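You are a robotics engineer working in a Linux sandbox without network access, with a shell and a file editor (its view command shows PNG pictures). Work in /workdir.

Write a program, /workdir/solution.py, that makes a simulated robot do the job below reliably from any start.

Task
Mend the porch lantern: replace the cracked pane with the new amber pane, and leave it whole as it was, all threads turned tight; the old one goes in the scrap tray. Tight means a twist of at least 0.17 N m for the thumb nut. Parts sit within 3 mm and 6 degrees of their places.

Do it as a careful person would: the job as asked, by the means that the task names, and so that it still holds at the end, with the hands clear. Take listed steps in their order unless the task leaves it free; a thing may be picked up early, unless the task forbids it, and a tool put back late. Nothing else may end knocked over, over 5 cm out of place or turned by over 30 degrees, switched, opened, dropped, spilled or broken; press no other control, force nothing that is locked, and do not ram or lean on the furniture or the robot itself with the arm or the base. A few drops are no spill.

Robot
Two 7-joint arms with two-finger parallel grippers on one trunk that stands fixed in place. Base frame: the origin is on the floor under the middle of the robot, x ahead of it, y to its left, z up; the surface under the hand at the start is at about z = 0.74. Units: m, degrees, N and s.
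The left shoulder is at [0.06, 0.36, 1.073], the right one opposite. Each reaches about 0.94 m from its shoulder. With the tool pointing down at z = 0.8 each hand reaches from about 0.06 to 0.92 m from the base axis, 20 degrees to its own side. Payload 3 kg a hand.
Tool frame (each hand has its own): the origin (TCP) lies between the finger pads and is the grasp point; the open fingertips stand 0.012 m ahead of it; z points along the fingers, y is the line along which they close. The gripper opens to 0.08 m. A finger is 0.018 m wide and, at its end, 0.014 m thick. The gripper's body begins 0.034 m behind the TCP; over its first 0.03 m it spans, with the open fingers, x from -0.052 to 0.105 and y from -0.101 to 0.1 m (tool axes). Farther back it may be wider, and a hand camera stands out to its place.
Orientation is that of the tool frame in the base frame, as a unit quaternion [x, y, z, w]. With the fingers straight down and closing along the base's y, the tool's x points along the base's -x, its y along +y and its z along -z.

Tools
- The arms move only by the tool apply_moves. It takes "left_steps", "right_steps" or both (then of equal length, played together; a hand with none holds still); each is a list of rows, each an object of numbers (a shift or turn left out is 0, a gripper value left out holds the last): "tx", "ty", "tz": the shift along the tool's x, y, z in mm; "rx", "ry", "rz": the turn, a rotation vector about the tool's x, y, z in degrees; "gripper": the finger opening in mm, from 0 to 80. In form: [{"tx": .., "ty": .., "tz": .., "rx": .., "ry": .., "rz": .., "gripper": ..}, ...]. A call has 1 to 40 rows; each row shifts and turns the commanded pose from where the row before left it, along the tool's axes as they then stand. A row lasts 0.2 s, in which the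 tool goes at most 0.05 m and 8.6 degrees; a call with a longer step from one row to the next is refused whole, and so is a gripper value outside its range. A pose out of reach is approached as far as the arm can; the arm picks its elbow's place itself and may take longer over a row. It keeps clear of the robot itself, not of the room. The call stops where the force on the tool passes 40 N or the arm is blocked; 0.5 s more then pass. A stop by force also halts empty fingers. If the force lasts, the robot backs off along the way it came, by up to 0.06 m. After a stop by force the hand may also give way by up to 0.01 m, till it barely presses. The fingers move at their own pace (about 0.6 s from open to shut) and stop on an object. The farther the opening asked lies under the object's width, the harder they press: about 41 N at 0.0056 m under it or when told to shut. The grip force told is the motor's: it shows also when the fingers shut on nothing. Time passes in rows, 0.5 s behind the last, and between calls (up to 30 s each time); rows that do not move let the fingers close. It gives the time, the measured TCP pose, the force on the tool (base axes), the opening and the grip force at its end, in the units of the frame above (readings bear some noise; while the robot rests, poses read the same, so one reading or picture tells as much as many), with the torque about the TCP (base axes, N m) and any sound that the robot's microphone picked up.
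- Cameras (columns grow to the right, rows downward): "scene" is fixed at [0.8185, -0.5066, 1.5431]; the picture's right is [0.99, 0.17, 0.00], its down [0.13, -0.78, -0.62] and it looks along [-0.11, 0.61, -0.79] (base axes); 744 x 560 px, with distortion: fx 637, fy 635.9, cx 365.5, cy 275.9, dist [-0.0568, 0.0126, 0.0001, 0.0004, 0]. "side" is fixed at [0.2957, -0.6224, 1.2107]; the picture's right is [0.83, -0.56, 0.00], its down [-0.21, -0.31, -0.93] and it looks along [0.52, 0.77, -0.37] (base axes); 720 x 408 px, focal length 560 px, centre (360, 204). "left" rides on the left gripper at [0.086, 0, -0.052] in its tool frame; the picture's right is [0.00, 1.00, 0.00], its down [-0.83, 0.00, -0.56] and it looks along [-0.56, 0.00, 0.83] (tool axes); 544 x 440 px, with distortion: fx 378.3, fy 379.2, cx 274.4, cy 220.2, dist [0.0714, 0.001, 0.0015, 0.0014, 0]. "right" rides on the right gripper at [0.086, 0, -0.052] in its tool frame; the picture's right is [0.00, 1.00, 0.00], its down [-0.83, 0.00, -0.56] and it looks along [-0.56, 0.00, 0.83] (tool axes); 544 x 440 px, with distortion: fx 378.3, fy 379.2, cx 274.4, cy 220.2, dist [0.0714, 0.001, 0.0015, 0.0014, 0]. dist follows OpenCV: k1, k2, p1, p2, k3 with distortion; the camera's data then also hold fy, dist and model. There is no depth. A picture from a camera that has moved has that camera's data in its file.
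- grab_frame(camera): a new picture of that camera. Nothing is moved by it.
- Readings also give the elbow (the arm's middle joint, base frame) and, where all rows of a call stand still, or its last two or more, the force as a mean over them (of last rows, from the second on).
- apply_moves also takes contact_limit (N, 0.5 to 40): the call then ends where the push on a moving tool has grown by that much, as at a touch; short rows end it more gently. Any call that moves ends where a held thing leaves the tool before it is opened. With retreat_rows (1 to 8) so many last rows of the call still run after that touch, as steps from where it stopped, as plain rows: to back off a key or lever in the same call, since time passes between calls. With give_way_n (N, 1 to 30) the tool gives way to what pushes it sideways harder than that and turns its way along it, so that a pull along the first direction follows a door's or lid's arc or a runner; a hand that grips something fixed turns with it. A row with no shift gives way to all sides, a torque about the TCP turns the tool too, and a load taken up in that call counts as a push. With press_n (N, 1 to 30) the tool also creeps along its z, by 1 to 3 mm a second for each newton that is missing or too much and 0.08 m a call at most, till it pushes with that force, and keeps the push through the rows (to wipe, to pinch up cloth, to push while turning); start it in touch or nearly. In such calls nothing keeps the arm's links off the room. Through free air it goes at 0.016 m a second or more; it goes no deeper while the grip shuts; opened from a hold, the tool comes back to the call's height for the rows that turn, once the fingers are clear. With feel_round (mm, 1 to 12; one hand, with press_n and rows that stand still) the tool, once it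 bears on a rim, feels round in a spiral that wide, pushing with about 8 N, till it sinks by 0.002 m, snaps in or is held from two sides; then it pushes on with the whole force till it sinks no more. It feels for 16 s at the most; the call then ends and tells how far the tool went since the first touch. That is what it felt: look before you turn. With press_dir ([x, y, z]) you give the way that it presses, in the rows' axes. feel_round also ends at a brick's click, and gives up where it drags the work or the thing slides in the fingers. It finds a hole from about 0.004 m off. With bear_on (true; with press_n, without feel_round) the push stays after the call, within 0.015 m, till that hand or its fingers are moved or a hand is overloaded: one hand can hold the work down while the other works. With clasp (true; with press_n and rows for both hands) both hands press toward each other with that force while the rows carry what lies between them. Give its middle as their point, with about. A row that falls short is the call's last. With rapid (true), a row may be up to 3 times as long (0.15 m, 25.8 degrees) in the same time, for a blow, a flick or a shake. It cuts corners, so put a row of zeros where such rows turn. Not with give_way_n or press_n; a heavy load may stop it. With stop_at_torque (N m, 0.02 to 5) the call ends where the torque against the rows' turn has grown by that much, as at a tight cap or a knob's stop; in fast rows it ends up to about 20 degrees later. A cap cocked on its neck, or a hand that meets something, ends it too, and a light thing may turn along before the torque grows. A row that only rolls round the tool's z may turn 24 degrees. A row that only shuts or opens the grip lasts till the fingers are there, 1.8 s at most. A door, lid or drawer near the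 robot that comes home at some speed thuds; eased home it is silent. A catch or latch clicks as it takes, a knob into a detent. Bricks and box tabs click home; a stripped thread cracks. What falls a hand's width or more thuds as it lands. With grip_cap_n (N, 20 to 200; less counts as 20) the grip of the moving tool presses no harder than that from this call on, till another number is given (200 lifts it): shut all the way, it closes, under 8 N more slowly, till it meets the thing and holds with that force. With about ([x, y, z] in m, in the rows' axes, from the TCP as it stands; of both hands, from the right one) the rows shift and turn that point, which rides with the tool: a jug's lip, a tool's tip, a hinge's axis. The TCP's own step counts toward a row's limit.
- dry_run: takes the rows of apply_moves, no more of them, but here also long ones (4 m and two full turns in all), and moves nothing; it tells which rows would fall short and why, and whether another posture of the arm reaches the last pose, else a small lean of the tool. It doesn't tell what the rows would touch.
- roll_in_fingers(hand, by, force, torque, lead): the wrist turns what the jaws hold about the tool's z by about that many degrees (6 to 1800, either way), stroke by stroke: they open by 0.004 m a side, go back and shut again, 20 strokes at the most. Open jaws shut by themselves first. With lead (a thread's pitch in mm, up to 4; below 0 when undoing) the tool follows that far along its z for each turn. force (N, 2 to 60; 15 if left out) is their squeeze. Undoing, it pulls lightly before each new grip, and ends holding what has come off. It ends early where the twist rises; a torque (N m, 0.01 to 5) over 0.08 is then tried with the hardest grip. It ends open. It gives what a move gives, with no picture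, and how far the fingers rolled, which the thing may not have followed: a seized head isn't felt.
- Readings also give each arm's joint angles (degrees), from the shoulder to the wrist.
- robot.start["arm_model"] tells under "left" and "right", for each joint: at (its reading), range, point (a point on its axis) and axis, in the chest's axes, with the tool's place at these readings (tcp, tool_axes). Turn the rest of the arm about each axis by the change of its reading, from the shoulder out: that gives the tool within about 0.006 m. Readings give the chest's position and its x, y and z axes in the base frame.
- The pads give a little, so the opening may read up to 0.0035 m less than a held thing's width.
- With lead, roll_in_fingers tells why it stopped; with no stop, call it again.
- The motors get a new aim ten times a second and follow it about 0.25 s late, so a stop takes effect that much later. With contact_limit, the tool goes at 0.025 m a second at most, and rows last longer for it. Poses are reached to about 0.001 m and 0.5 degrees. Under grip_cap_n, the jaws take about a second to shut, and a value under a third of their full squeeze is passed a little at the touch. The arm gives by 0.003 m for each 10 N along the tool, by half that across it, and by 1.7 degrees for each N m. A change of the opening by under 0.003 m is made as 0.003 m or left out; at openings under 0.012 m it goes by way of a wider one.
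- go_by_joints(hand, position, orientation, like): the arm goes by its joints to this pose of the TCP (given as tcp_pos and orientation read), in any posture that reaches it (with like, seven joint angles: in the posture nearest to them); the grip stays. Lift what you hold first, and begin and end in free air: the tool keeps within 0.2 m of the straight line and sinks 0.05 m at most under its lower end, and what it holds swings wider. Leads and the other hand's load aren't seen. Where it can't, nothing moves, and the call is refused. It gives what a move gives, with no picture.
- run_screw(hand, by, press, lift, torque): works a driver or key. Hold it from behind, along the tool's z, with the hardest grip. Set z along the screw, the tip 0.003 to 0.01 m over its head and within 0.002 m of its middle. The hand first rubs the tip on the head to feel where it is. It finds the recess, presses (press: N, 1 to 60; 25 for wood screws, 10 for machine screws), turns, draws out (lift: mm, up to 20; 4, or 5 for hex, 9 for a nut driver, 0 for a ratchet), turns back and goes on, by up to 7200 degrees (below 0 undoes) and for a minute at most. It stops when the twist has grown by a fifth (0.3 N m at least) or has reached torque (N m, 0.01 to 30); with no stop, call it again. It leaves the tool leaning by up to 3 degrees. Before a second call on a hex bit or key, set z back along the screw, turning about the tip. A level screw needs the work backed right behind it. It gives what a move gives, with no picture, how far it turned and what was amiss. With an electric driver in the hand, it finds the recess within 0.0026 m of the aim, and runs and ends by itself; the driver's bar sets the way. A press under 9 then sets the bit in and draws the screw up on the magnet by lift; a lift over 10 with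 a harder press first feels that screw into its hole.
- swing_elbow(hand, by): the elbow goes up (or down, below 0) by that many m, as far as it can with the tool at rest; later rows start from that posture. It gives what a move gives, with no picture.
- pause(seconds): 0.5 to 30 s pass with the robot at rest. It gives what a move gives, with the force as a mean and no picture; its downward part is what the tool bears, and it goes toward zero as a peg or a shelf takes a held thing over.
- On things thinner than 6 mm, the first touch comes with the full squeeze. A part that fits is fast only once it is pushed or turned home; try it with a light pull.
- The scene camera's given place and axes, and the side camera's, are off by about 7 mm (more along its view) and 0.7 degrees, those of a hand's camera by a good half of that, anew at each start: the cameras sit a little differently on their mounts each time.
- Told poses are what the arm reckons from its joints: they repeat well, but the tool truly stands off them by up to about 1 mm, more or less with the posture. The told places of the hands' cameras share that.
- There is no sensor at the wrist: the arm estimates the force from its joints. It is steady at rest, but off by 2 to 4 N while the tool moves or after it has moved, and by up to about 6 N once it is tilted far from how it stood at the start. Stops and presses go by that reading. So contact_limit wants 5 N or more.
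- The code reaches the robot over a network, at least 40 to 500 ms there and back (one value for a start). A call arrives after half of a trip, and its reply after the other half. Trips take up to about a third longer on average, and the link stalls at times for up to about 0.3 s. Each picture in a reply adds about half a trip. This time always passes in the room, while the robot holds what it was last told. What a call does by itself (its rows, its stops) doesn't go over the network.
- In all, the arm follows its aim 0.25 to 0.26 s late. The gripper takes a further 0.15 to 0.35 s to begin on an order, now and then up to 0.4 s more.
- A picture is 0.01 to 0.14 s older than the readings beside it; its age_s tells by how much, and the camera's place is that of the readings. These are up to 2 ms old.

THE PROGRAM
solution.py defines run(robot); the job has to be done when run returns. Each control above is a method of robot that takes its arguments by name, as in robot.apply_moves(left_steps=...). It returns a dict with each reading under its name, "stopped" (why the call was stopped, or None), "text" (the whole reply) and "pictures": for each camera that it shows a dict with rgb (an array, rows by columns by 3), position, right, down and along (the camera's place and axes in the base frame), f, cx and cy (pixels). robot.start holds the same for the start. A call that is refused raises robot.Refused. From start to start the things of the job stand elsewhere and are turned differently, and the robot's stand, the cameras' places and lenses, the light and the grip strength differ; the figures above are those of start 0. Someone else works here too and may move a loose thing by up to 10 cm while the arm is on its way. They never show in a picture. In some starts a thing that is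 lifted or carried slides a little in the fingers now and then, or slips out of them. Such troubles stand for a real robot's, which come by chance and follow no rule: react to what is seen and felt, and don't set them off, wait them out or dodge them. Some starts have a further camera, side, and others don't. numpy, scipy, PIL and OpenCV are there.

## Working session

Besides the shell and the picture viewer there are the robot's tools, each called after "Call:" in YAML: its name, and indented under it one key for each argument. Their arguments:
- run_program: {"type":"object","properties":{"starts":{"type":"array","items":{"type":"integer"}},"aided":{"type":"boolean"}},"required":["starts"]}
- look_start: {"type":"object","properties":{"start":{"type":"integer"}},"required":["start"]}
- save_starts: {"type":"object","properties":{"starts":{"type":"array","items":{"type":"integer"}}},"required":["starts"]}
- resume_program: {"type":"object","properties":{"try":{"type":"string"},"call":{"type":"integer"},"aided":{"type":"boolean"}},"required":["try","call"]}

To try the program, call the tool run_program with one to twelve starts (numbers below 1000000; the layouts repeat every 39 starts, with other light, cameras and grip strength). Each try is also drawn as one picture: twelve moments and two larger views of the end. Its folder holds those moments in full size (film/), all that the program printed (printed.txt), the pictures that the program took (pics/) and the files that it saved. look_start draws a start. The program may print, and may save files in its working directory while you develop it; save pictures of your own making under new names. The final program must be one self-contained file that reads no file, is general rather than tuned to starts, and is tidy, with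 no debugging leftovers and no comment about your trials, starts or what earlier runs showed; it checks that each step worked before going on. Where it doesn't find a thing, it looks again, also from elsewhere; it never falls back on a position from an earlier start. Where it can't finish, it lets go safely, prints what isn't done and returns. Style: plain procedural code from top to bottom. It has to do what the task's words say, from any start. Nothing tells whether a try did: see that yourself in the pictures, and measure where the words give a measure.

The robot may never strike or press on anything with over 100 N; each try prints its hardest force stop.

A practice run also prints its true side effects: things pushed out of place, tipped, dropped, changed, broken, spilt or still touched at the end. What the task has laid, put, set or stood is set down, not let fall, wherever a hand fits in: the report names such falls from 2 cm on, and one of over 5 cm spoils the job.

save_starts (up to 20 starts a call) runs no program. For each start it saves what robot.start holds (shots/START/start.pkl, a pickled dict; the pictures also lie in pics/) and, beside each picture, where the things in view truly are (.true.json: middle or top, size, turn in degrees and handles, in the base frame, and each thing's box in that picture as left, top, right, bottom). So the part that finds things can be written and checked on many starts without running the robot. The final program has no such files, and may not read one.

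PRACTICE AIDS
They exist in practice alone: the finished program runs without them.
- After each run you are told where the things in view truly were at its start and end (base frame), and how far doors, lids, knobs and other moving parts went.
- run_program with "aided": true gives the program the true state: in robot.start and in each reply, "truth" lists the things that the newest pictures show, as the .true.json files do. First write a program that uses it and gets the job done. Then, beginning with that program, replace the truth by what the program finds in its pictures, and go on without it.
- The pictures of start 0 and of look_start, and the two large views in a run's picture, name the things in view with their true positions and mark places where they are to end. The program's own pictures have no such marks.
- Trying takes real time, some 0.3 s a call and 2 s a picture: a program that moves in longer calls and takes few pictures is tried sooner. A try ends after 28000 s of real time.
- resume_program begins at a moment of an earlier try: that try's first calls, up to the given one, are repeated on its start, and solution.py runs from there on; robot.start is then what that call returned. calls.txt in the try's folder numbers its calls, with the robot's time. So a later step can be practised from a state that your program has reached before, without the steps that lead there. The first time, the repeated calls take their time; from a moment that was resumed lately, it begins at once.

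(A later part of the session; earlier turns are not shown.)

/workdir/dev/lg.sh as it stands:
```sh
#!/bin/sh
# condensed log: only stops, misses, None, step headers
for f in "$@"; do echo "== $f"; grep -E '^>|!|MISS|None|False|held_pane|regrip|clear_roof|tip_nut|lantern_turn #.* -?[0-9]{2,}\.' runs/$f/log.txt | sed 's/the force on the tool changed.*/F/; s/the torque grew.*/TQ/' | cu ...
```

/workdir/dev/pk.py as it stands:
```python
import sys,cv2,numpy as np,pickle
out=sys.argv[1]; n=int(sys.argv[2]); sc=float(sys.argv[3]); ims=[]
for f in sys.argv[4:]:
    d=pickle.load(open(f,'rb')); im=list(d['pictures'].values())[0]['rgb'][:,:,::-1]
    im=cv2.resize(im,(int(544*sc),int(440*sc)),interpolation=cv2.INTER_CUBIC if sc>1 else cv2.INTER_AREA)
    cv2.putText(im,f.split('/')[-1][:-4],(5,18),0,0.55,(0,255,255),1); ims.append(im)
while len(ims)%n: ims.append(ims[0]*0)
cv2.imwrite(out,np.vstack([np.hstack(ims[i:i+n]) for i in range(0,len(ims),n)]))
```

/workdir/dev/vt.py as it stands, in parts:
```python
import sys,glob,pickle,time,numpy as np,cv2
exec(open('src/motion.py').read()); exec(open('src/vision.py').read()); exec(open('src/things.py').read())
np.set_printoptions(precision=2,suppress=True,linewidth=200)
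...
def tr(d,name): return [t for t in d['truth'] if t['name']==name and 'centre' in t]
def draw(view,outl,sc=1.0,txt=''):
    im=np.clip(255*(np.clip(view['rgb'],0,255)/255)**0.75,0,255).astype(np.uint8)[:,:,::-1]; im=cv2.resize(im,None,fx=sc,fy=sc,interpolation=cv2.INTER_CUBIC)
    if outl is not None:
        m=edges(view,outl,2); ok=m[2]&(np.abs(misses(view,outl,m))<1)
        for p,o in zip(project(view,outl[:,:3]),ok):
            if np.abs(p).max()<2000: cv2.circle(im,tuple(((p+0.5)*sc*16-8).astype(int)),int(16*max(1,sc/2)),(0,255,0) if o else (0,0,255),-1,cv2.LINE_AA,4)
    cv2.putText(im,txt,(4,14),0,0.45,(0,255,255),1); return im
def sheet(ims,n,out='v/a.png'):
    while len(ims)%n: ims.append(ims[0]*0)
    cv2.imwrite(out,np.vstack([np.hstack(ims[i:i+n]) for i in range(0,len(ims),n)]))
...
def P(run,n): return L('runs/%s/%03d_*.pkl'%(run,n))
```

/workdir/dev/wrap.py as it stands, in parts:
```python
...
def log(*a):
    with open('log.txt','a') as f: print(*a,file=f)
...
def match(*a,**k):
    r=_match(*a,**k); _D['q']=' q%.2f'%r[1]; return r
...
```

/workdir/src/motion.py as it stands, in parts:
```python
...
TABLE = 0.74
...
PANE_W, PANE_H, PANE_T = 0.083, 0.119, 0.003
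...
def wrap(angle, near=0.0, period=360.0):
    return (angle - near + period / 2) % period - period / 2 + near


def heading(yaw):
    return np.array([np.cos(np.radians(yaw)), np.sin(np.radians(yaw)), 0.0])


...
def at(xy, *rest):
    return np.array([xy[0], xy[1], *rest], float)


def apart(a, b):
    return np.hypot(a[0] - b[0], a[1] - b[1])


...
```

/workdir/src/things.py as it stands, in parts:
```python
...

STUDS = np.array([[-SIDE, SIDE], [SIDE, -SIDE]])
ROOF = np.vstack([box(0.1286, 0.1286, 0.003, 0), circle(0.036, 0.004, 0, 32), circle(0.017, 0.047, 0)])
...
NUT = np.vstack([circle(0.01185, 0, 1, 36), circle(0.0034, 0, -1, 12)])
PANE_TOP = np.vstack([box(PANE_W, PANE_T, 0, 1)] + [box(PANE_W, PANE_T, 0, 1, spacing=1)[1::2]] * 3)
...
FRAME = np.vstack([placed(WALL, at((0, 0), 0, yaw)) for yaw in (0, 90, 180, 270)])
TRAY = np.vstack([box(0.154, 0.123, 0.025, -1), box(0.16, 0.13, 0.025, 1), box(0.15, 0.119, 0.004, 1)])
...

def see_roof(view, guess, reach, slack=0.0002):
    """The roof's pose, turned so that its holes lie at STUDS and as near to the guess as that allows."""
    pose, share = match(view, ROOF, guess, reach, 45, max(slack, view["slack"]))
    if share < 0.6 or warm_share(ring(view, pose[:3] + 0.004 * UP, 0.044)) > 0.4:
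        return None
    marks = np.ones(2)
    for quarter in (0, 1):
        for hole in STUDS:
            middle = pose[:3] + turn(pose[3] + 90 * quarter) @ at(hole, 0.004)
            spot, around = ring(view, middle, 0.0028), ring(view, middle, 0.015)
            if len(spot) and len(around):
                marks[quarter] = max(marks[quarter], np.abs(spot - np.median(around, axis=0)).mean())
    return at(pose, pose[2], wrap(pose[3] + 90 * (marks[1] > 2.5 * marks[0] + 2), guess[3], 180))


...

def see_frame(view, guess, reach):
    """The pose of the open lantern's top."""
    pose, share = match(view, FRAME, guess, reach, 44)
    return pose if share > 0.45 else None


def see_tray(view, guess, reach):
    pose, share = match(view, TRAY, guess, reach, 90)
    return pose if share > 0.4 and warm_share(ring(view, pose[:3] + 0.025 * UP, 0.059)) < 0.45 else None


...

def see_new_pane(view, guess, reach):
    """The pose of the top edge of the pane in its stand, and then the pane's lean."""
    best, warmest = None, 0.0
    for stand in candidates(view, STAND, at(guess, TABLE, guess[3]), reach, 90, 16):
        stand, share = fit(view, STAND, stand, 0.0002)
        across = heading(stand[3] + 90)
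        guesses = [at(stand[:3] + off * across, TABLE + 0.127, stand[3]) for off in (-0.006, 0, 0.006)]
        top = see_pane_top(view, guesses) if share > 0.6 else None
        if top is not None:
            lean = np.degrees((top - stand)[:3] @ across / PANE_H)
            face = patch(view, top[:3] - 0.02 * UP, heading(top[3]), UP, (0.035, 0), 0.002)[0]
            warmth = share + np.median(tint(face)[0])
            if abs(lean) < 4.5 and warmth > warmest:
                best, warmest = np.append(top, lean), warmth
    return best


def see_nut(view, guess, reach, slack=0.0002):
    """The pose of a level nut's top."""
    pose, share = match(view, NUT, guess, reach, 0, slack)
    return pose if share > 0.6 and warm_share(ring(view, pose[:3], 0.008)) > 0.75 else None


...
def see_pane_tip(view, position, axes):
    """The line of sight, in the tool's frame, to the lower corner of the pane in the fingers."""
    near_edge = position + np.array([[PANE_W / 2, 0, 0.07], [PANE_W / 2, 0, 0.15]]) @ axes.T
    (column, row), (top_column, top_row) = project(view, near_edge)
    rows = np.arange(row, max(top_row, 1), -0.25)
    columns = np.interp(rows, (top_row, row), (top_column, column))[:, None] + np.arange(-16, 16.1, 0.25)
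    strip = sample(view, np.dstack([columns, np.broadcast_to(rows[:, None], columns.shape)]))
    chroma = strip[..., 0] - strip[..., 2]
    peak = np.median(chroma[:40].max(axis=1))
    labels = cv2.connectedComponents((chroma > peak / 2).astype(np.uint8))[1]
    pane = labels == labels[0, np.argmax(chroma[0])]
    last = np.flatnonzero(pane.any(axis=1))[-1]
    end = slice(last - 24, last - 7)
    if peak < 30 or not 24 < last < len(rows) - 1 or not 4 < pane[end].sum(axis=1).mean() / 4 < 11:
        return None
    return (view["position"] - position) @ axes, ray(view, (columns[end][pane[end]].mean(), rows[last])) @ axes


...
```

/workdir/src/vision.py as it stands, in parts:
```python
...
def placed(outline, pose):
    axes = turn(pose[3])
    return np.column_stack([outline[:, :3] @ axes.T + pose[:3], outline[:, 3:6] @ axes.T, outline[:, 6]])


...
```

Call:
run_program:
  starts: [1,2,3,4,5,6,7,8]
  aided: true

```text
start 1: the program ran to its end; ended at 1338 s after 684 calls; force stops 0; side effects: none; picture: runs/017_start1/film.png
truly, at the start (base frame, m): amber pane middle [0.634, 0.169, 0.807], turned -22.0 degrees; amber pane middle [0.678, -0.001, 0.817], turned 0.0 degrees; amber pane middle [0.724, 0.045, 0.817], turned 90.0 degrees; amber pane middle [0.678, 0.091, 0.817], turned -180.0 degrees; lantern roof middle [0.678, 0.045, 0.905], turned -90.0 degrees; thumb nut middle [0.632, 0.091, 0.889], turned -90.0 degrees; thumb nut middle [0.724, -0.001, 0.889], turned -90.0 degrees; cracked pane middle [0.632, 0.045, 0.817], turned -90.0 degrees; scrap tray top [0.708, -0.19, 0.744], turned -90.0 degrees; aluminum fence middle [0.698, 0.417, 0.766], turned 0.0 degrees; pine blank middle [0.698, 0.333, 0.749], turned 0.0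 degrees; stop peg middle [0.658, 0.468, 0.767], turned -90.0 degrees; pane stand middle [0.635, 0.172, 0.755], turned -22.0 degrees; peg holder middle [0.698, 0.44, 0.75], turned -90.0 degrees; stop peg middle [0.738, 0.468, 0.767], turned -90.0 degrees; scrap tray middle [0.708, -0.19, 0.752], turned -90.0 degrees
truly, at the end (base frame, m): amber pane middle [0.632, 0.046, 0.817], turned -90.0 degrees; amber pane middle [0.679, 0.0, 0.817], turned 0.0 degrees; amber pane middle [0.725, 0.047, 0.817], turned 90.0 degrees; lantern roof middle [0.679, 0.047, 0.905], turned -90.0 degrees; thumb nut middle [0.632, 0.093, 0.889], turned -179.0 degrees; thumb nut middle [0.725, 0.001, 0.889], turned -172.0 degrees; cracked pane middle [0.725, -0.189, 0.745], turned -90.0 degrees; scrap tray top [0.708, -0.19, 0.744], turned -90.0 degrees; star knob middle [0.57, 0.545, 0.752], turned 90.0 degrees; stop peg middle [0.658, 0.468, 0.767], turned -90.0 degrees; aluminum fence middle [0.698, 0.417, 0.766], turned 0.0 degrees
The lantern is mended.
clock 1337.7 pics 117 cpu 45

start 2: the program ran to its end; ended at 1058 s after 663 calls; force stops 0; side effects: none; picture: runs/017_start2/film.png
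truly, at the start (base frame, m): amber pane middle [0.672, 0.105, 0.807], turned 5.0 degrees; amber pane middle [0.778, -0.101, 0.817], turned 0.0 degrees; amber pane middle [0.778, -0.009, 0.817], turned -180.0 degrees; lantern roof middle [0.778, -0.055, 0.905], turned -90.0 degrees; thumb nut middle [0.732, -0.009, 0.889], turned -90.0 degrees; thumb nut middle [0.824, -0.101, 0.889], turned -90.0 degrees; cracked pane middle [0.732, -0.055, 0.817], turned -90.0 degrees; scrap tray top [0.808, -0.29, 0.744], turned -90.0 degrees; pane stand middle [0.672, 0.108, 0.755], turned 5.0 degrees; scrap tray middle [0.808, -0.29, 0.752], turned -90.0 degrees
truly, at the end (base frame, m): amber pane middle [0.733, -0.055, 0.817], turned -90.0 degrees; amber pane middle [0.779, -0.1, 0.817], turned 0.0 degrees; amber pane middle [0.779, -0.008, 0.817], turned -180.0 degrees; lantern roof middle [0.779, -0.055, 0.905], turned -90.0 degrees; thumb nut middle [0.733, -0.009, 0.889], turned 12.0 degrees; thumb nut middle [0.825, -0.101, 0.889], turned 12.0 degrees; cracked pane middle [0.825, -0.291, 0.745], turned -90.0 degrees; scrap tray top [0.808, -0.29, 0.744], turned -90.0 degrees; star knob middle [0.67, 0.445, 0.752], turned 90.0 degrees
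The lantern is mended.
clock 1057.9 pics 113 cpu 43

start 3: the program ran to its end; ended at 1089 s after 643 calls; force stops 0; side effects: none; picture: runs/017_start3/film.png
truly, at the start (base frame, m): amber pane middle [0.722, 0.175, 0.807], turned 35.0 degrees; amber pane middle [0.678, -0.001, 0.817], turned 0.0 degrees; amber pane middle [0.678, 0.091, 0.817], turned -180.0 degrees; lantern roof middle [0.678, 0.045, 0.905], turned -90.0 degrees; thumb nut middle [0.632, 0.091, 0.889], turned -90.0 degrees; thumb nut middle [0.724, -0.001, 0.889], turned -90.0 degrees; cracked pane middle [0.632, 0.045, 0.817], turned -90.0 degrees; scrap tray top [0.708, -0.19, 0.744], turned -90.0 degrees; lantern frame middle [0.678, 0.045, 0.815], turned -90.0 degrees; pane stand middle [0.72, 0.178, 0.755], turned 35.0 degrees; pine blank middle [0.698, 0.333, 0.749], turned 0.0 degrees; aluminum fence middle [0.698, 0.417, 0.766], turned 0.0 degrees; stop peg middle [0.658, 0.468, 0.767], turned -90.0 degrees; scrap tray middle [0.708, -0.19, 0.752], turned -90.0 degrees; peg holder middle [0.698, 0.44, 0.75], turned -90.0 degrees
truly, at the end (base frame, m): amber pane middle [0.632, 0.045, 0.817], turned -90.0 degrees; amber pane middle [0.678, 0.091, 0.817], turned 180.0 degrees; lantern roof middle [0.679, 0.045, 0.905], turned -90.0 degrees; thumb nut middle [0.632, 0.091, 0.889], turned -142.0 degrees; thumb nut middle [0.724, -0.001, 0.889], turned -158.0 degrees; cracked pane middle [0.725, -0.19, 0.745], turned -90.0 degrees; scrap tray top [0.708, -0.19, 0.744], turned -90.0 degrees; aluminum fence middle [0.698, 0.417, 0.766], turned 0.0 degrees
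The lantern is mended.
clock 1088.6 pics 106 cpu 40

start 4: the program ran to its end; ended at 1492 s after 775 calls; force stops 0; side effects: none; picture: runs/017_start4/film.png
truly, at the start (base frame, m): amber pane middle [0.705, 0.167, 0.807], turned 18.0 degrees; amber pane middle [0.728, -0.001, 0.817], turned 0.0 degrees; amber pane middle [0.728, 0.091, 0.817], turned -180.0 degrees; lantern roof middle [0.728, 0.045, 0.905], turned -90.0 degrees; thumb nut middle [0.682, 0.091, 0.889], turned -90.0 degrees; thumb nut middle [0.774, -0.001, 0.889], turned -90.0 degrees; cracked pane middle [0.682, 0.045, 0.817], turned -90.0 degrees; scrap tray top [0.758, -0.19, 0.744], turned -90.0 degrees; aluminum fence middle [0.748, 0.417, 0.766], turned 0.0 degrees; pine blank middle [0.748, 0.333, 0.749], turned 0.0 degrees; pane stand middle [0.704, 0.17, 0.755], turned 18.0 degrees; stop peg middle [0.708, 0.468, 0.767], turned -90.0 degrees; peg holder middle [0.748, 0.44, 0.75], turned -90.0 degrees; stop peg middle [0.788, 0.468, 0.767], turned -90.0 degrees; lantern frame middle [0.728, 0.045, 0.815], turned -90.0 degrees; star knob middle [0.62, 0.545, 0.752], turned 90.0 degrees
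truly, at the end (base frame, m): amber pane middle [0.682, 0.044, 0.817], turned -90.0 degrees; amber pane middle [0.728, -0.001, 0.817], turned 0.0 degrees; lantern roof middle [0.728, 0.045, 0.905], turned -90.0 degrees; thumb nut middle [0.774, -0.001, 0.889], turned 177.0 degrees; thumb nut middle [0.682, 0.091, 0.889], turned -82.0 degrees; cracked pane middle [0.775, -0.191, 0.745], turned -90.0 degrees; scrap tray top [0.758, -0.19, 0.744], turned -90.0 degrees; star knob middle [0.62, 0.545, 0.752], turned 90.0 degrees
The lantern is mended.
clock 1492.2 pics 142 cpu 43

start 5: the program ran to its end; ended at 1070 s after 631 calls; force stops 0; side effects: none; picture: runs/017_start5/film.png
truly, at the start (base frame, m): amber pane middle [0.755, 0.154, 0.807], turned 2.0 degrees; amber pane middle [0.678, -0.001, 0.817], turned 0.0 degrees; amber pane middle [0.678, 0.091, 0.817], turned -180.0 degrees; lantern roof middle [0.678, 0.045, 0.905], turned -90.0 degrees; thumb nut middle [0.632, 0.091, 0.889], turned -90.0 degrees; thumb nut middle [0.724, -0.001, 0.889], turned -90.0 degrees; cracked pane middle [0.632, 0.045, 0.817], turned -90.0 degrees; scrap tray top [0.708, -0.19, 0.744], turned -90.0 degrees; scrap tray middle [0.708, -0.19, 0.752], turned -90.0 degrees; lantern frame middle [0.678, 0.045, 0.815], turned -90.0 degrees
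truly, at the end (base frame, m): amber pane middle [0.633, 0.044, 0.817], turned -90.0 degrees; amber pane middle [0.679, -0.002, 0.817], turned 0.0 degrees; lantern roof middle [0.679, 0.044, 0.905], turned -90.0 degrees; thumb nut middle [0.632, 0.091, 0.889], turned -159.0 degrees; thumb nut middle [0.725, -0.001, 0.889], turned 178.0 degrees; cracked pane middle [0.725, -0.19, 0.745], turned -90.0 degrees; scrap tray top [0.708, -0.19, 0.744], turned -90.0 degrees; star knob middle [0.57, 0.545, 0.752], turned 90.0 degrees; stop peg middle [0.658, 0.468, 0.767], turned -90.0 degrees; aluminum fence middle [0.698, 0.417, 0.766], turned 0.0 degrees
The lantern is mended.
clock 1070.4 pics 106 cpu 41

start 6: the program ran to its end; ended at 1165 s after 687 calls; force stops 0; side effects: none; picture: runs/017_start6/film.png
truly, at the start (base frame, m): amber pane middle [0.831, 0.262, 0.807], turned 2.0 degrees; amber pane middle [0.778, 0.049, 0.817], turned 0.0 degrees; amber pane middle [0.778, 0.141, 0.817], turned -180.0 degrees; lantern roof middle [0.778, 0.095, 0.905], turned -90.0 degrees; thumb nut middle [0.732, 0.141, 0.889], turned -90.0 degrees; thumb nut middle [0.824, 0.049, 0.889], turned -90.0 degrees; cracked pane middle [0.732, 0.095, 0.817], turned -90.0 degrees; scrap tray top [0.808, -0.14, 0.744], turned -90.0 degrees; pine blank middle [0.798, 0.383, 0.749], turned 0.0 degrees; aluminum fence middle [0.798, 0.467, 0.766], turned 0.0 degrees; pane stand middle [0.831, 0.265, 0.755], turned 2.0 degrees; stop peg middle [0.758, 0.518, 0.767], turned -90.0 degrees; lantern frame middle [0.778, 0.095, 0.815], turned -90.0 degrees; peg holder middle [0.798, 0.49, 0.75], turned -90.0 degrees; star knob middle [0.67, 0.595, 0.752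], turned 90.0 degrees; scrap tray middle [0.808, -0.14, 0.752], turned -90.0 degrees
truly, at the end (base frame, m): amber pane middle [0.731, 0.094, 0.817], turned -89.0 degrees; amber pane middle [0.778, 0.048, 0.817], turned 1.0 degrees; lantern roof middle [0.778, 0.094, 0.905], turned -89.0 degrees; thumb nut middle [0.731, 0.14, 0.889], turned 3.0 degrees; thumb nut middle [0.824, 0.049, 0.889], turned 147.0 degrees; cracked pane middle [0.825, -0.142, 0.745], turned -90.0 degrees; scrap tray top [0.808, -0.14, 0.744], turned -90.0 degrees
The lantern is mended.
clock 1164.9 pics 124 cpu 41

start 7: the program ran to its end; ended at 1129 s after 673 calls; force stops 0; side effects: none; picture: runs/017_start7/film.png
truly, at the start (base frame, m): amber pane middle [0.766, 0.242, 0.807], turned 3.0 degrees; amber pane middle [0.678, -0.001, 0.817], turned 0.0 degrees; amber pane middle [0.724, 0.045, 0.817], turned 90.0 degrees; amber pane middle [0.678, 0.091, 0.817], turned -180.0 degrees; lantern roof middle [0.678, 0.045, 0.905], turned -90.0 degrees; thumb nut middle [0.632, 0.091, 0.889], turned -90.0 degrees; thumb nut middle [0.724, -0.001, 0.889], turned -90.0 degrees; cracked pane middle [0.632, 0.045, 0.817], turned -90.0 degrees; scrap tray top [0.708, -0.19, 0.744], turned -90.0 degrees; scrap tray middle [0.708, -0.19, 0.752], turned -90.0 degrees; lantern frame middle [0.678, 0.045, 0.815], turned -90.0 degrees; lantern leaflet middle [0.917, -0.053, 0.873], turned -86.0 degrees; aluminum fence middle [0.698, 0.417, 0.766], turned 0.0 degrees; pine blank middle [0.698, 0.333, 0.749], turned 0.0 degrees; stop peg middle [0.658, 0.468, 0.767], turned -90.0 degrees
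truly, at the end (base frame, m): amber pane middle [0.631, 0.044, 0.817], turned -89.0 degrees; amber pane middle [0.723, 0.045, 0.817], turned 91.0 degrees; amber pane middle [0.676, 0.091, 0.817], turned -179.0 degrees; lantern roof middle [0.677, 0.044, 0.905], turned -89.0 degrees; thumb nut middle [0.63, 0.09, 0.889], turned -148.0 degrees; thumb nut middle [0.724, -0.001, 0.889], turned 179.0 degrees; cracked pane middle [0.725, -0.191, 0.745], turned -90.0 degrees; scrap tray top [0.708, -0.19, 0.744], turned -90.0 degrees; aluminum fence middle [0.698, 0.417, 0.766], turned 0.0 degrees
The lantern is mended.
clock 1128.5 pics 110 cpu 43

start 8: the program ran to its end; ended at 1185 s after 653 calls; force stops 1, the hardest at 40 N; side effects: none; picture: runs/017_start8/film.png
truly, at the start (base frame, m): amber pane middle [0.652, 0.191, 0.807], turned -16.0 degrees; amber pane middle [0.678, -0.051, 0.817], turned 0.0 degrees; amber pane middle [0.678, 0.041, 0.817], turned -180.0 degrees; lantern roof middle [0.678, -0.005, 0.905], turned -90.0 degrees; thumb nut middle [0.632, 0.041, 0.889], turned -90.0 degrees; thumb nut middle [0.724, -0.051, 0.889], turned -90.0 degrees; cracked pane middle [0.632, -0.005, 0.817], turned -90.0 degrees; scrap tray top [0.708, -0.24, 0.744], turned -90.0 degrees; pane stand middle [0.653, 0.194, 0.755], turned -16.0 degrees; scrap tray middle [0.708, -0.24, 0.752], turned -90.0 degrees; lantern frame middle [0.678, -0.005, 0.815], turned -90.0 degrees; pine blank middle [0.698, 0.283, 0.749], turned 0.0 degrees; aluminum fence middle [0.698, 0.367, 0.766], turned 0.0 degrees; stop peg middle [0.658, 0.418, 0.767], turned -90.0 degrees; peg holder middle [0.698, 0.39, 0.75], turned -90.0 degrees; stop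 peg middle [0.738, 0.418, 0.767], turned -90.0 degrees
truly, at the end (base frame, m): amber pane middle [0.632, -0.004, 0.817], turned -90.0 degrees; amber pane middle [0.679, -0.049, 0.817], turned 0.0 degrees; amber pane middle [0.678, 0.042, 0.817], turned -180.0 degrees; lantern roof middle [0.678, -0.004, 0.905], turned -90.0 degrees; thumb nut middle [0.632, 0.042, 0.889], turned -150.0 degrees; thumb nut middle [0.724, -0.05, 0.889], turned 169.0 degrees; cracked pane middle [0.726, -0.24, 0.745], turned -90.0 degrees; scrap tray top [0.708, -0.24, 0.744], turned -90.0 degrees; star knob middle [0.57, 0.495, 0.752], turned 90.0 degrees; stop peg middle [0.658, 0.418, 0.767], turned -90.0 degrees
The lantern is mended.
clock 1184.8 pics 106 cpu 39
```

```bash
cd /workdir && dev/lg.sh 017_start8 017_start4 017_start6 017_start1 | grep -vE '^> (bring|find_cr|take_roof|put_lantern|withdraw)'
```

```text
== 017_start8
 see_roof #1 None q0.25
> take_nuts_off t143
  ! t288 l [0.4392 -0.2346 0.7562] y0 w0.0231 F
  ! t437 l [0.4550 -0.3050 0.7547] y-0 w0.0231 F
  ! t472 l [0.4283 0.2156 0.7781] y0 w0.033 F
> scrap_old_pane t478
 held_pane #53 [-0.0010 -0.0007 0.1010]
  ! t515 r [0.7505 -0.2396 0.8417] y90 w0.0026 F
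> fit_new_pane t537
 held_pane #58 [-0.0003 0.0008 0.0960]
> put_roof_on t605
 ! t636 l [0.4638 -0.0383 0.9163] y-82 w0.0327 F
> put_nuts_on t649
   ! t655 l [0.4273 -0.2908 1.0433] y0 w0.0637 the force on the tool passed its limit at 40 N (the 
  ! t700 l [0.5104 -0.0828 0.9024] y55 w0.0215 F
  ! t866 l [0.5121 -0.0860 0.9014] y-39 w0.0231 TQ
  ! t886 l [0.5122 -0.0860 0.9016] y-37 w0.0215 TQ
  lantern_turn #85 -13.75
  ! t948 l [0.4554 0.0300 0.9056] y59 w0.0215 F
  ! t965 l [0.4525 0.0322 0.9022] y58 w0.0215 feel
  ! t1111 l [0.4544 0.0319 0.9009] y-60 w0.0228 TQ
  ! t1133 l [0.4550 0.0312 0.9009] y-56 w0.0215 TQ
== 017_start4
> take_nuts_off t134
  ! t286 l [0.4868 -0.1850 0.7563] y-0 w0.0229 F
  ! t439 l [0.4985 -0.2547 0.7566] y-0 w0.0229 F
  ! t476 l [0.4782 0.2647 0.7784] y0 w0.0331 F
> scrap_old_pane t482
 held_pane #51 [-0.0005 -0.0010 0.1010]
  ! t522 r [0.8012 -0.1911 0.8418] y90 w0.0026 F
> fit_new_pane t544
   see_pane_top #54 None
  see_new_pane #54 None
   see_pane_top #56 None
 held_pane #58 [-0.0018 -0.0000 0.0951]
> put_roof_on t628
 ! t653 l [0.4779 0.2637 0.9100] y-83 w0.0 the held thing left the tool; the commanded pose is 
 ! t690 l [0.5090 0.0113 0.9166] y-78 w0.0328 F
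> put_nuts_on t703
  ! t737 l [0.4974 -0.2554 0.9603] y-160 w0.0 the held thing left the tool; the commanded pose is 
  see_stud #76 None
 start_nut #76 False
 > clear_roof t737
  ! t791 l [0.5316 -0.1323 0.9607] y-36 w0.0 the held thing left the tool; the commanded pose is 
  see_stud #83 None
 start_nut #83 False
 > clear_roof t791
  ! t849 l [0.5558 -0.0353 0.9030] y60 w0.0215 F
  ! t1023 l [0.5574 -0.0381 0.9022] y-41 w0.0229 TQ
  ! t1046 l [0.5583 -0.0384 0.9008] y-33 w0.0215 TQ
  lantern_turn #102 -13.41
    ! t1185 l [0.4766 -0.1955 0.7545] y0 w0.0229 F
  ! t1243 l [0.4607 0.0578 0.9055] y62 w0.0215 F
  ! t1260 l [0.4605 0.0580 0.9023] y61 w0.0215 feel
  ! t1439 l [0.4608 0.0552 0.9021] y-62 w0.0212 TQ
== 017_start6
 see_roof #1 None q0.34
> take_nuts_off t124
  ! t256 l [0.5380 -0.1360 0.7554] y-0 w0.0218 F
  ! t391 l [0.5404 -0.2082 0.7553] y0 w0.0218 F
  ! t422 l [0.5282 0.3142 0.7779] y-0 w0.033 F
> scrap_old_pane t427
 held_pane #53 [0.0015 0.0006 0.1010]
  ! t464 r [0.8486 -0.1430 0.8413] y90 w0.0026 F
> fit_new_pane t484
 held_pane #61 None
 > regrip_pane t518 0.09488
  ! t533 l [0.4575 -0.1726 0.8348] y52 w0.0026 F
 regrip_pane #63 [nan 0.0000 0.0952]
 held_pane #66 [-0.0077 -0.0002 0.0952]
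> put_roof_on t583
 ! t614 l [0.5596 0.0627 0.9170] y-83 w0.033 F
> put_nuts_on t626
  ! t668 l [0.6058 0.0170 0.9062] y67 w0.0221 F
  ! t685 l [0.6080 0.0215 0.9028] y67 w0.0218 feel
  ! t844 l [0.6071 0.0193 0.9001] y-57 w0.0218 TQ
  lantern_turn #91 -16.85
   grasp MISS t868 [0.5377 -0.1373 0.8154] w0.0435
  ! t908 l [0.4531 -0.0843 0.8533] y57 w0.0 the held thing left the tool; the commanded pose is 
  see_stud #101 None
 start_nut #101 False
 > clear_roof t908
  ! t954 l [0.5426 0.1309 0.9051] y74 w0.0221 F
  ! t972 l [0.5463 0.1332 0.9022] y74 w0.0218 feel
  ! t1107 l [0.5472 0.1312 0.9014] y-60 w0.0218 TQ
  ! t1125 l [0.5468 0.1311 0.9008] y-33 w0.0218 TQ
  lantern_turn #118 -12.04
== 017_start1
 see_roof #1 None q0.47
> take_nuts_off t149
  ! t302 l [0.4380 -0.1848 0.7562] y-0 w0.0215 F
  ! t460 l [0.4538 -0.2529 0.7558] y-0 w0.0231 F
  ! t498 l [0.4274 0.2654 0.7783] y-0 w0.033 F
> scrap_old_pane t503
 held_pane #53 [-0.0011 0.0010 0.1010]
  ! t543 r [0.7471 -0.1898 0.8404] y90 w0.0026 F
> fit_new_pane t568
   see_pane_top #56 None
  see_new_pane #56 None
   see_pane_top #57 None
   see_pane_top #57 None
   see_pane_top #57 None
   see_pane_top #58 None
   see_pane_top #58 None
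 held_pane #60 [-0.0004 0.0002 0.0947]
> put_roof_on t653
 see_roof #67 None q0.35
 grasp MISS t668 [0.4285 0.2665 0.8281] w0.0634
 see_roof #68 None q0.42
 ! t710 l [0.4548 0.0161 0.9156] y-98 w0.0323 F
> put_nuts_on t724
  ! t768 l [0.5009 -0.0305 0.9064] y57 w0.0215 F
  ! t786 l [0.5020 -0.0283 0.9031] y57 w0.0215 feel
  ! t943 l [0.5013 -0.0291 0.9016] y-70 w0.0228 TQ
  ! t965 l [0.5018 -0.0294 0.9019] y-34 w0.0224 TQ
  ! t987 l [0.5007 -0.0298 0.9007] y-34 w0.0228 TQ
  ! t1010 l [0.5012 -0.0307 0.9007] y-54 w0.0215 TQ
  lantern_turn #94 -12.3
  ! t1071 l [0.4242 0.0730 0.9054] y61 w0.0231 F
  ! t1088 l [0.4223 0.0749 0.9022] y60 w0.0231 feel
  ! t1245 l [0.4217 0.0754 0.9014] y-39 w0.0224 TQ
  ! t1266 l [0.4221 0.0755 0.9024] y-35 w0.0224 TQ
  ! t1289 l [0.4226 0.0762 0.9011] y-38 w0.0221 TQ
  lantern_turn #111 -15.58
```

```bash
cd /workdir && sed -n '/> fit_new_pane/,/> put_roof_on/p' runs/017_start6/log.txt | cut -c1-140 | tail -22; sed -n '/> tighten/,/tighten #/p' runs/017_start1/log.txt | grep -E 'see_nut|TQ|torque|lantern_turn #' | cut -c1-110 | head -40; python dev/pk.py v/a.png 3 0.9 runs/017_start6/05[89]_* runs/017_start6/06[0146]_*; ls runs/017_start8/film runs/017_start8/pics | head -30
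```

```text
   see_pane_top #56 [0.8040 0.2578 0.8670 2.3]
  see_new_pane #56 [0.8123 0.2581 0.8670 2.3 -2.9] T:pane d[-18.7, -3.9] z0.807 y2 t3
   see_pane_top #57 [0.8230 0.2581 0.8670 1.9576]
   see_pane_top #57 [0.8128 0.2578 0.8670 1.8625]
  see_new_pane #57 [0.8230 0.2581 0.8670 1.9576 -2.9] T:pane d[-8.0, -3.9] z0.807 y2 t3
  grasp ok t503 [0.8234 0.2592 0.8429] w0.0026
 take_new_pane #57 [0.0004 0.0001 0.0949]
 held_pane #61 None
 see_frame #62 [0.5577 0.0631 0.8780 2.3] q0.84 T:frame d[-0.3, -0.9] z0.815 y-88 t0
 > regrip_pane t518 0.09488
  free_place #63 [0.4577 -0.1729]
  ! t533 l [0.4575 -0.1726 0.8348] y52 w0.0026 the force on the tool changed by as much as was aske
 regrip_pane #63 [nan 0.0000 0.0952]
 held_pane #66 [-0.0077 -0.0002 0.0952]
 > lower_into_slots t546 [-0.0077 -0.0002 0.0952]
  see_frame #67 [0.5578 0.0633 0.8779 2.2] q0.85 T:frame d[-0.2, -0.7] z0.815 y-88 t0
  see_frame #68 [0.5579 0.0631 0.8779 2.2] q0.79 T:frame d[-0.1, -0.9] z0.815 y-88 t0
 lower_into_slots #68 True
 see_frame #69 [0.5582 0.0634 0.8777 2.3] q0.93 T:frame d[0.2, -0.6] z0.815 y-88 t0
 see_cracks #70 0
 see_pane_top #70 [0.5121 0.0609 0.8770 92.3]
> put_roof_on t583
  see_nut #83 [0.5017 -0.0277 0.9018 24.6] q1.00 T:nut d[-0.3, 0.3] z0.895 y125 t0
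  lantern_turn #84 -0.5005
  see_nut #85 [0.5014 -0.0275 0.8960 5.1] q1.00 T:nut d[-0.6, 0.5] z0.889 y-54 t0
  lantern_turn #86 -0.4478
  see_nut #87 [0.5013 -0.0286 0.8960 5.6] q1.00 T:nut d[-0.7, 0.4] z0.889 y-115 t0
  ! t943 l [0.5013 -0.0291 0.9016] y-70 w0.0228 the torque grew by the amount asked; the commanded p
  lantern_turn #88 -0.3113
  see_nut #89 [0.5010 -0.0294 0.8960 20.7] q1.00 T:nut d[-1.0, -0.4] z0.889 y-161 t0
  ! t965 l [0.5018 -0.0294 0.9019] y-34 w0.0224 the torque grew by the amount asked; the commanded p
  lantern_turn #90 -0.1024
  see_nut #91 [0.5013 -0.0291 0.8960 6.0] q1.00 T:nut d[-0.7, -0.1] z0.889 y-163 t0
  ! t987 l [0.5007 -0.0298 0.9007] y-34 w0.0228 the torque grew by the amount asked; the commanded p
  lantern_turn #92 -0.2606
  see_nut #93 [0.5010 -0.0302 0.8960 17.7] q1.00 T:nut d[-0.0, -0.2] z0.889 y-163 t0
  ! t1010 l [0.5012 -0.0307 0.9007] y-54 w0.0215 the torque grew by the amount asked; the commanded p
  lantern_turn #94 -12.3
  see_nut #95 [0.5005 -0.0307 0.8958 7.6] q1.00 T:nut d[-0.5, 0.3] z0.889 y178 t0
  see_nut #102 [0.4218 0.0746 0.9018 34.7] q0.77 T:nut d[-0.2, -0.4] z0.895 y110 t0
  lantern_turn #103 0.3595
  see_nut #104 [0.4214 0.0744 0.8960 4.6] q1.00 T:nut d[0.4, -0.6] z0.889 y-71 t0
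  lantern_turn #105 -0.22
  see_nut #106 [0.4212 0.0751 0.8960 18.2] q1.00 T:nut d[-0.8, 0.1] z0.889 y-131 t0
  ! t1245 l [0.4217 0.0754 0.9014] y-39 w0.0224 the torque grew by the amount asked; the commanded p
  lantern_turn #107 -0.22
  see_nut #108 [0.4220 0.0752 0.8960 16.7] q1.00 T:nut d[0.0, 0.2] z0.889 y-157 t0
  ! t1266 l [0.4221 0.0755 0.9024] y-35 w0.0224 the torque grew by the amount asked; the commanded p
  lantern_turn #109 -0.1483
  see_nut #110 [0.4221 0.0755 0.8960 19.5] q1.00 T:nut d[0.1, 0.5] z0.889 y-177 t0
  ! t1289 l [0.4226 0.0762 0.9011] y-38 w0.0221 the torque grew by the amount asked; the commanded p
  lantern_turn #111 -15.58
  see_nut #112 [0.4230 0.0760 0.8958 5.6] q1.00 T:nut d[0.0, -0.0] z0.889 y156 t0
runs/017_start8/film:
00_0s.png
01_39s.png
02_81s.png
03_141s.png
04_197s.png
05_278s.png
06_391s.png
07_537s.png
08_698s.png
09_859s.png
10_1020s.png
11_1185s.png

runs/017_start8/pics:
000_left.json
000_left.png
000_right.json
000_right.png
000_scene.json
000_scene.png
000_side.json
000_side.png
005_left.json
005_left.png
008_left.json
008_left.png
011_left.json
011_left.png
015_right.json
```

View /workdir/v/a.png

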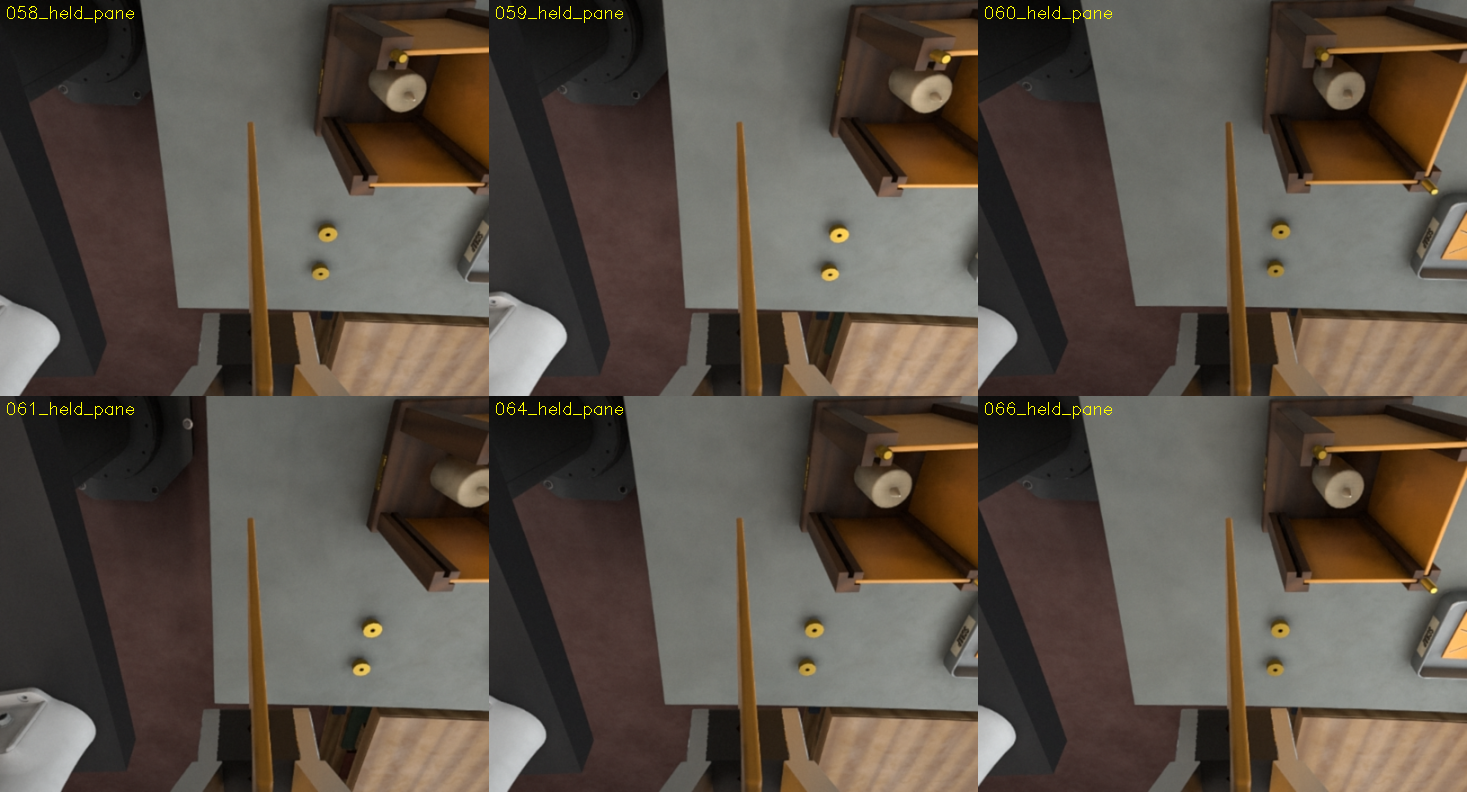

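View /workdir/runs/017_start8/film.png

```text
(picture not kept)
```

```bash
cd /workdir && sed -n '520,524p' runs/017_start1/calls.txt | cut -c1-400; cat > /tmp/a.py <<'E'
exec(open('dev/vt.py').read())
ims=[]
for n in (54,55,56,57):
    v,d,h=P('017_start6',n)
    g=np.array([0.831,0.259,0.867,2])
    r=see_new_pane(v,g,0.03); print(n,r)
    ims.append(draw(v,None if r is None else placed(PANE_TOP,r[:4]),1.3,str(n)))
sheet(ims,2)
print(d['text'][:1500])
E
python /tmp/a.py
```

```text
520 1023.0 s grab_frame
521 1026.8 s apply_moves
522 1027.1 s grab_frame
523 1028.8 s apply_moves
524 1029.2 s grab_frame
54 None
55 None
56 [ 0.83  0.26  0.87  2.26 -2.83]
57 [ 0.83  0.26  0.87  1.93 -2.9 ]
taken
```

View /workdir/v/a.png

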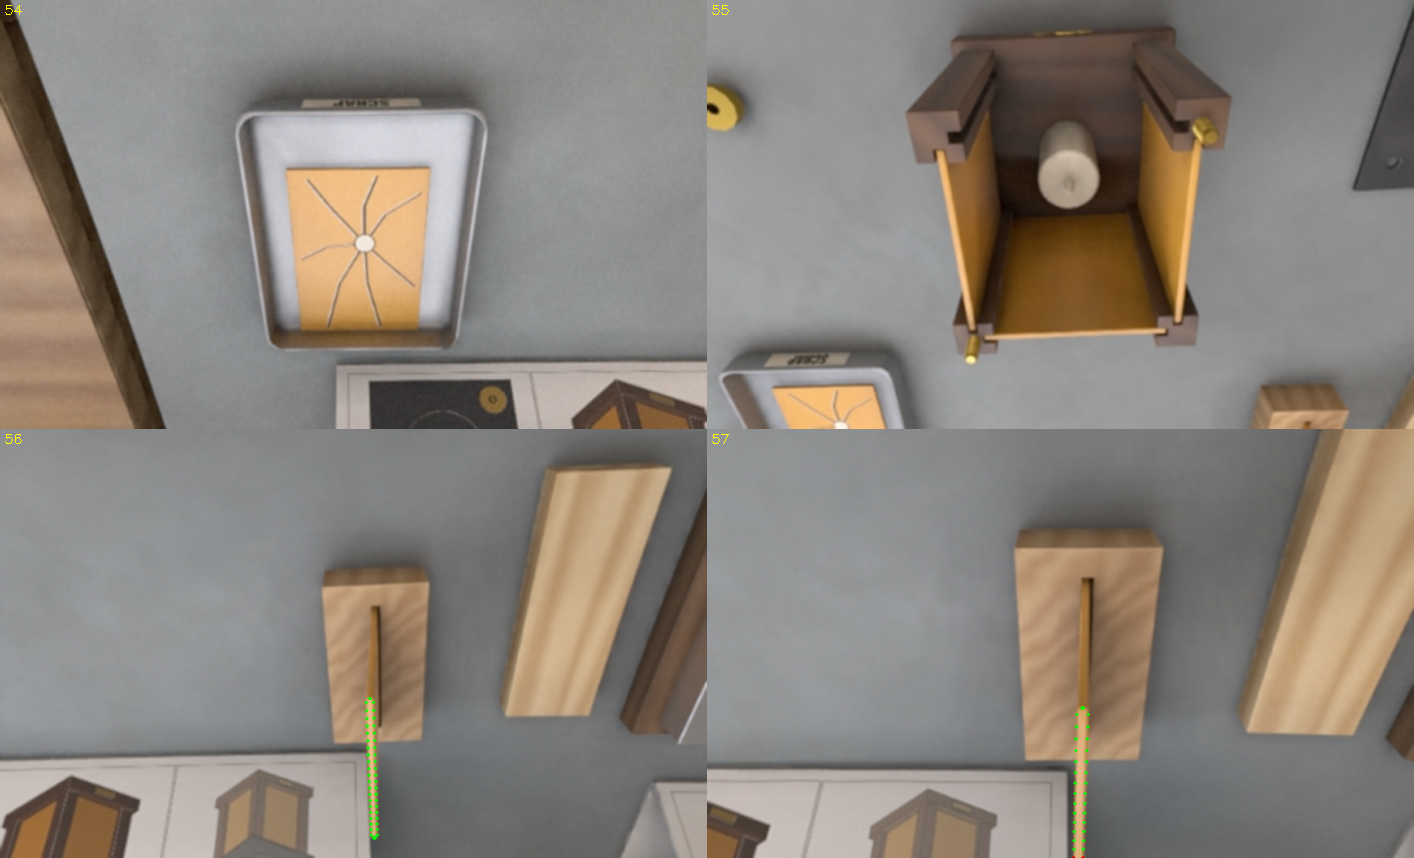

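```bash
cd /workdir && python - <<'E'
import glob,cv2,numpy as np
fs=sorted(glob.glob('runs/017_*/film.png'))+sorted(glob.glob('runs/015_*/film.png'))[-4:]
ims=[cv2.resize(cv2.imread(f)[600:1000],None,fx=0.42,fy=0.42,interpolation=cv2.INTER_AREA) for f in fs]
cv2.imwrite('v/a.png',np.vstack([np.hstack(ims[i:i+3]) for i in range(0,12,3)]))
fs=sorted(glob.glob('shots/*/pics/*side.png'))+sorted(glob.glob('shots/*/*side.png')); print(len(fs))
ims=[cv2.resize(cv2.imread(f),(320,181),interpolation=cv2.INTER_AREA) for f in fs[:20]]
while len(ims)%5: ims.append(ims[0]*0)
cv2.imwrite('v/b.png',np.vstack([np.hstack(ims[i:i+5]) for i in range(0,len(ims),5)]))
E
```

```text
39
```

View /workdir/v/a.png

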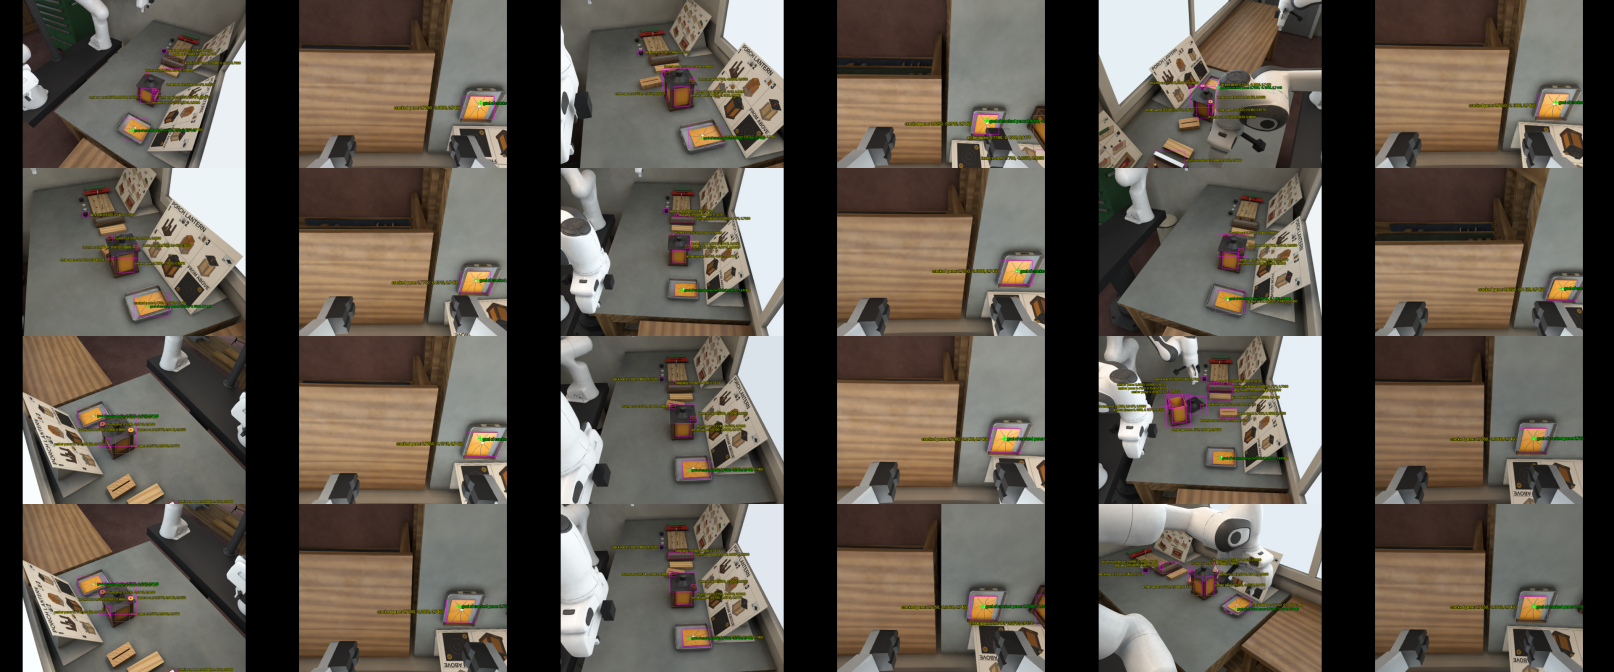

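```bash
cd /workdir && python - <<'E'
t=open('src/things.py').read()
t=t.replace('''STUDS = np.array''','''SEARCH = 0.16  # how far round a guess a thing is looked for
STUDS = np.array''')
t=t.replace("def see_roof(view, guess, reach, slack=0.0002):","def see_roof(view, guess, slack=0.0002):").replace("match(view, ROOF, guess, reach, 45,","match(view, ROOF, guess, SEARCH, 45,")
t=t.replace("def see_frame(view, guess, reach):","def see_frame(view, guess):").replace("match(view, FRAME, guess, reach, 44)","match(view, FRAME, guess, SEARCH, 44)")
t=t.replace("def see_tray(view, guess, reach):","def see_tray(view, guess):").replace("match(view, TRAY, guess, reach, 90)","match(view, TRAY, guess, SEARCH, 90)")
t=t.replace("def see_new_pane(view, guess, reach):","def see_new_pane(view, guess):").replace("at(guess, TABLE, guess[3]), reach, 90, 16)","at(guess, TABLE, guess[3]), SEARCH, 90, 16)")
t=t.replace("def see_nut(view, guess, reach, slack=0.0002):","def see_nut(view, guess, slack=0.0002):").replace("match(view, NUT, guess, reach, 0, slack)","match(view, NUT, guess, 0.008, 0, slack)")
t=t.replace("[[PANE_W / 2, 0, 0.07], [PANE_W / 2, 0, 0.15]]","[[PANE_W / 2, 0, 0.04], [PANE_W / 2, 0, 0.18]]")
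open('src/things.py','w').write(t)
E
cat > dev/t_wide.py <<'E'
exec(open('dev/vt.py').read())
import re
rng=np.random.default_rng(int(sys.argv[3]) if len(sys.argv)>3 else 0); what=sys.argv[1]
for run in sorted(glob.glob('runs/'+sys.argv[2])):
    out=[]; t0=time.time(); n=0
    for l in open(run+'/log.txt'):
        m=re.match(r'\s*(%s) #(\d+) \[(.*?)\]'%what,l)
        if m:
            v,d,h=P(run[5:],int(m[2])); ref=np.array(m[3].split(),float)
            if d['mount'] is None: continue
            if m[1]=='see_roof' and rng.random()<0.6: continue
            g=ref[:4]+np.array([*rng.uniform(-.07,.07,2),0,rng.uniform(-15,15)])
            r=globals()[m[1]](v,g); n+=1
            if m[1]=='see_new_pane':
                T=min(tr(d,'amber pane'),key=lambda t:apart(t['centre'],ref))
                out.append('%s:%s'%(m[2],None if r is None else '%.1f'%((r[:2]-T['centre'][:2])@heading(T['yaw'])[:2]*1000)))
            elif r is None or apart(r,ref)>0.0008 or abs(wrap(r[3]-ref[3],0,180))>0.6: out.append('%s#%s %s'%(m[1],m[2],None if r is None else np.round((r[:4]-ref[:4])*[1e3,1e3,1e3,1],1)))
    print(run,n,'%.2fs'%((time.time()-t0)/max(n,1)),*out)
E
(python dev/t_wide.py 'see_roof|see_frame|see_tray' '017_*' > /tmp/o1 &  python dev/t_wide.py see_new_pane '01[67]_*' > /tmp/o2; wait); cat /tmp/o1 /tmp/o2
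```

```text
runs/017_start1 30 0.50s
runs/017_start2 24 0.50s
runs/017_start3 24 0.49s
runs/017_start4 30 0.48s
runs/017_start5 21 0.50s
runs/017_start6 21 0.51s
runs/017_start7 20 0.52s
runs/017_start8 22 0.52s
runs/016_start0 2 0.62s 56:0.8 57:0.6
runs/016_start1 3 0.85s 57:-1.2 58:-0.6 59:-0.5
runs/016_start2 4 0.96s 57:None 59:0.7 60:1.1 61:0.9
runs/016_start3 3 0.61s 57:-2.2 58:-1.3 59:-1.3
runs/017_start1 3 0.74s 57:-1.2 58:-0.5 59:-0.5
runs/017_start2 3 0.92s 57:0.2 58:0.6 59:0.8
runs/017_start3 3 0.63s 57:-1.2 58:-1.7 59:-1.1
runs/017_start4 3 0.98s 55:-0.5 56:-0.2 57:-0.4
runs/017_start5 3 0.75s 57:-2.0 58:-0.8 59:-0.7
runs/017_start6 2 0.87s 56:-0.8 57:-0.7
runs/017_start7 3 0.87s 57:-0.3 58:-0.8 59:-0.6
runs/017_start8 2 0.78s 56:0.5 57:0.6
```

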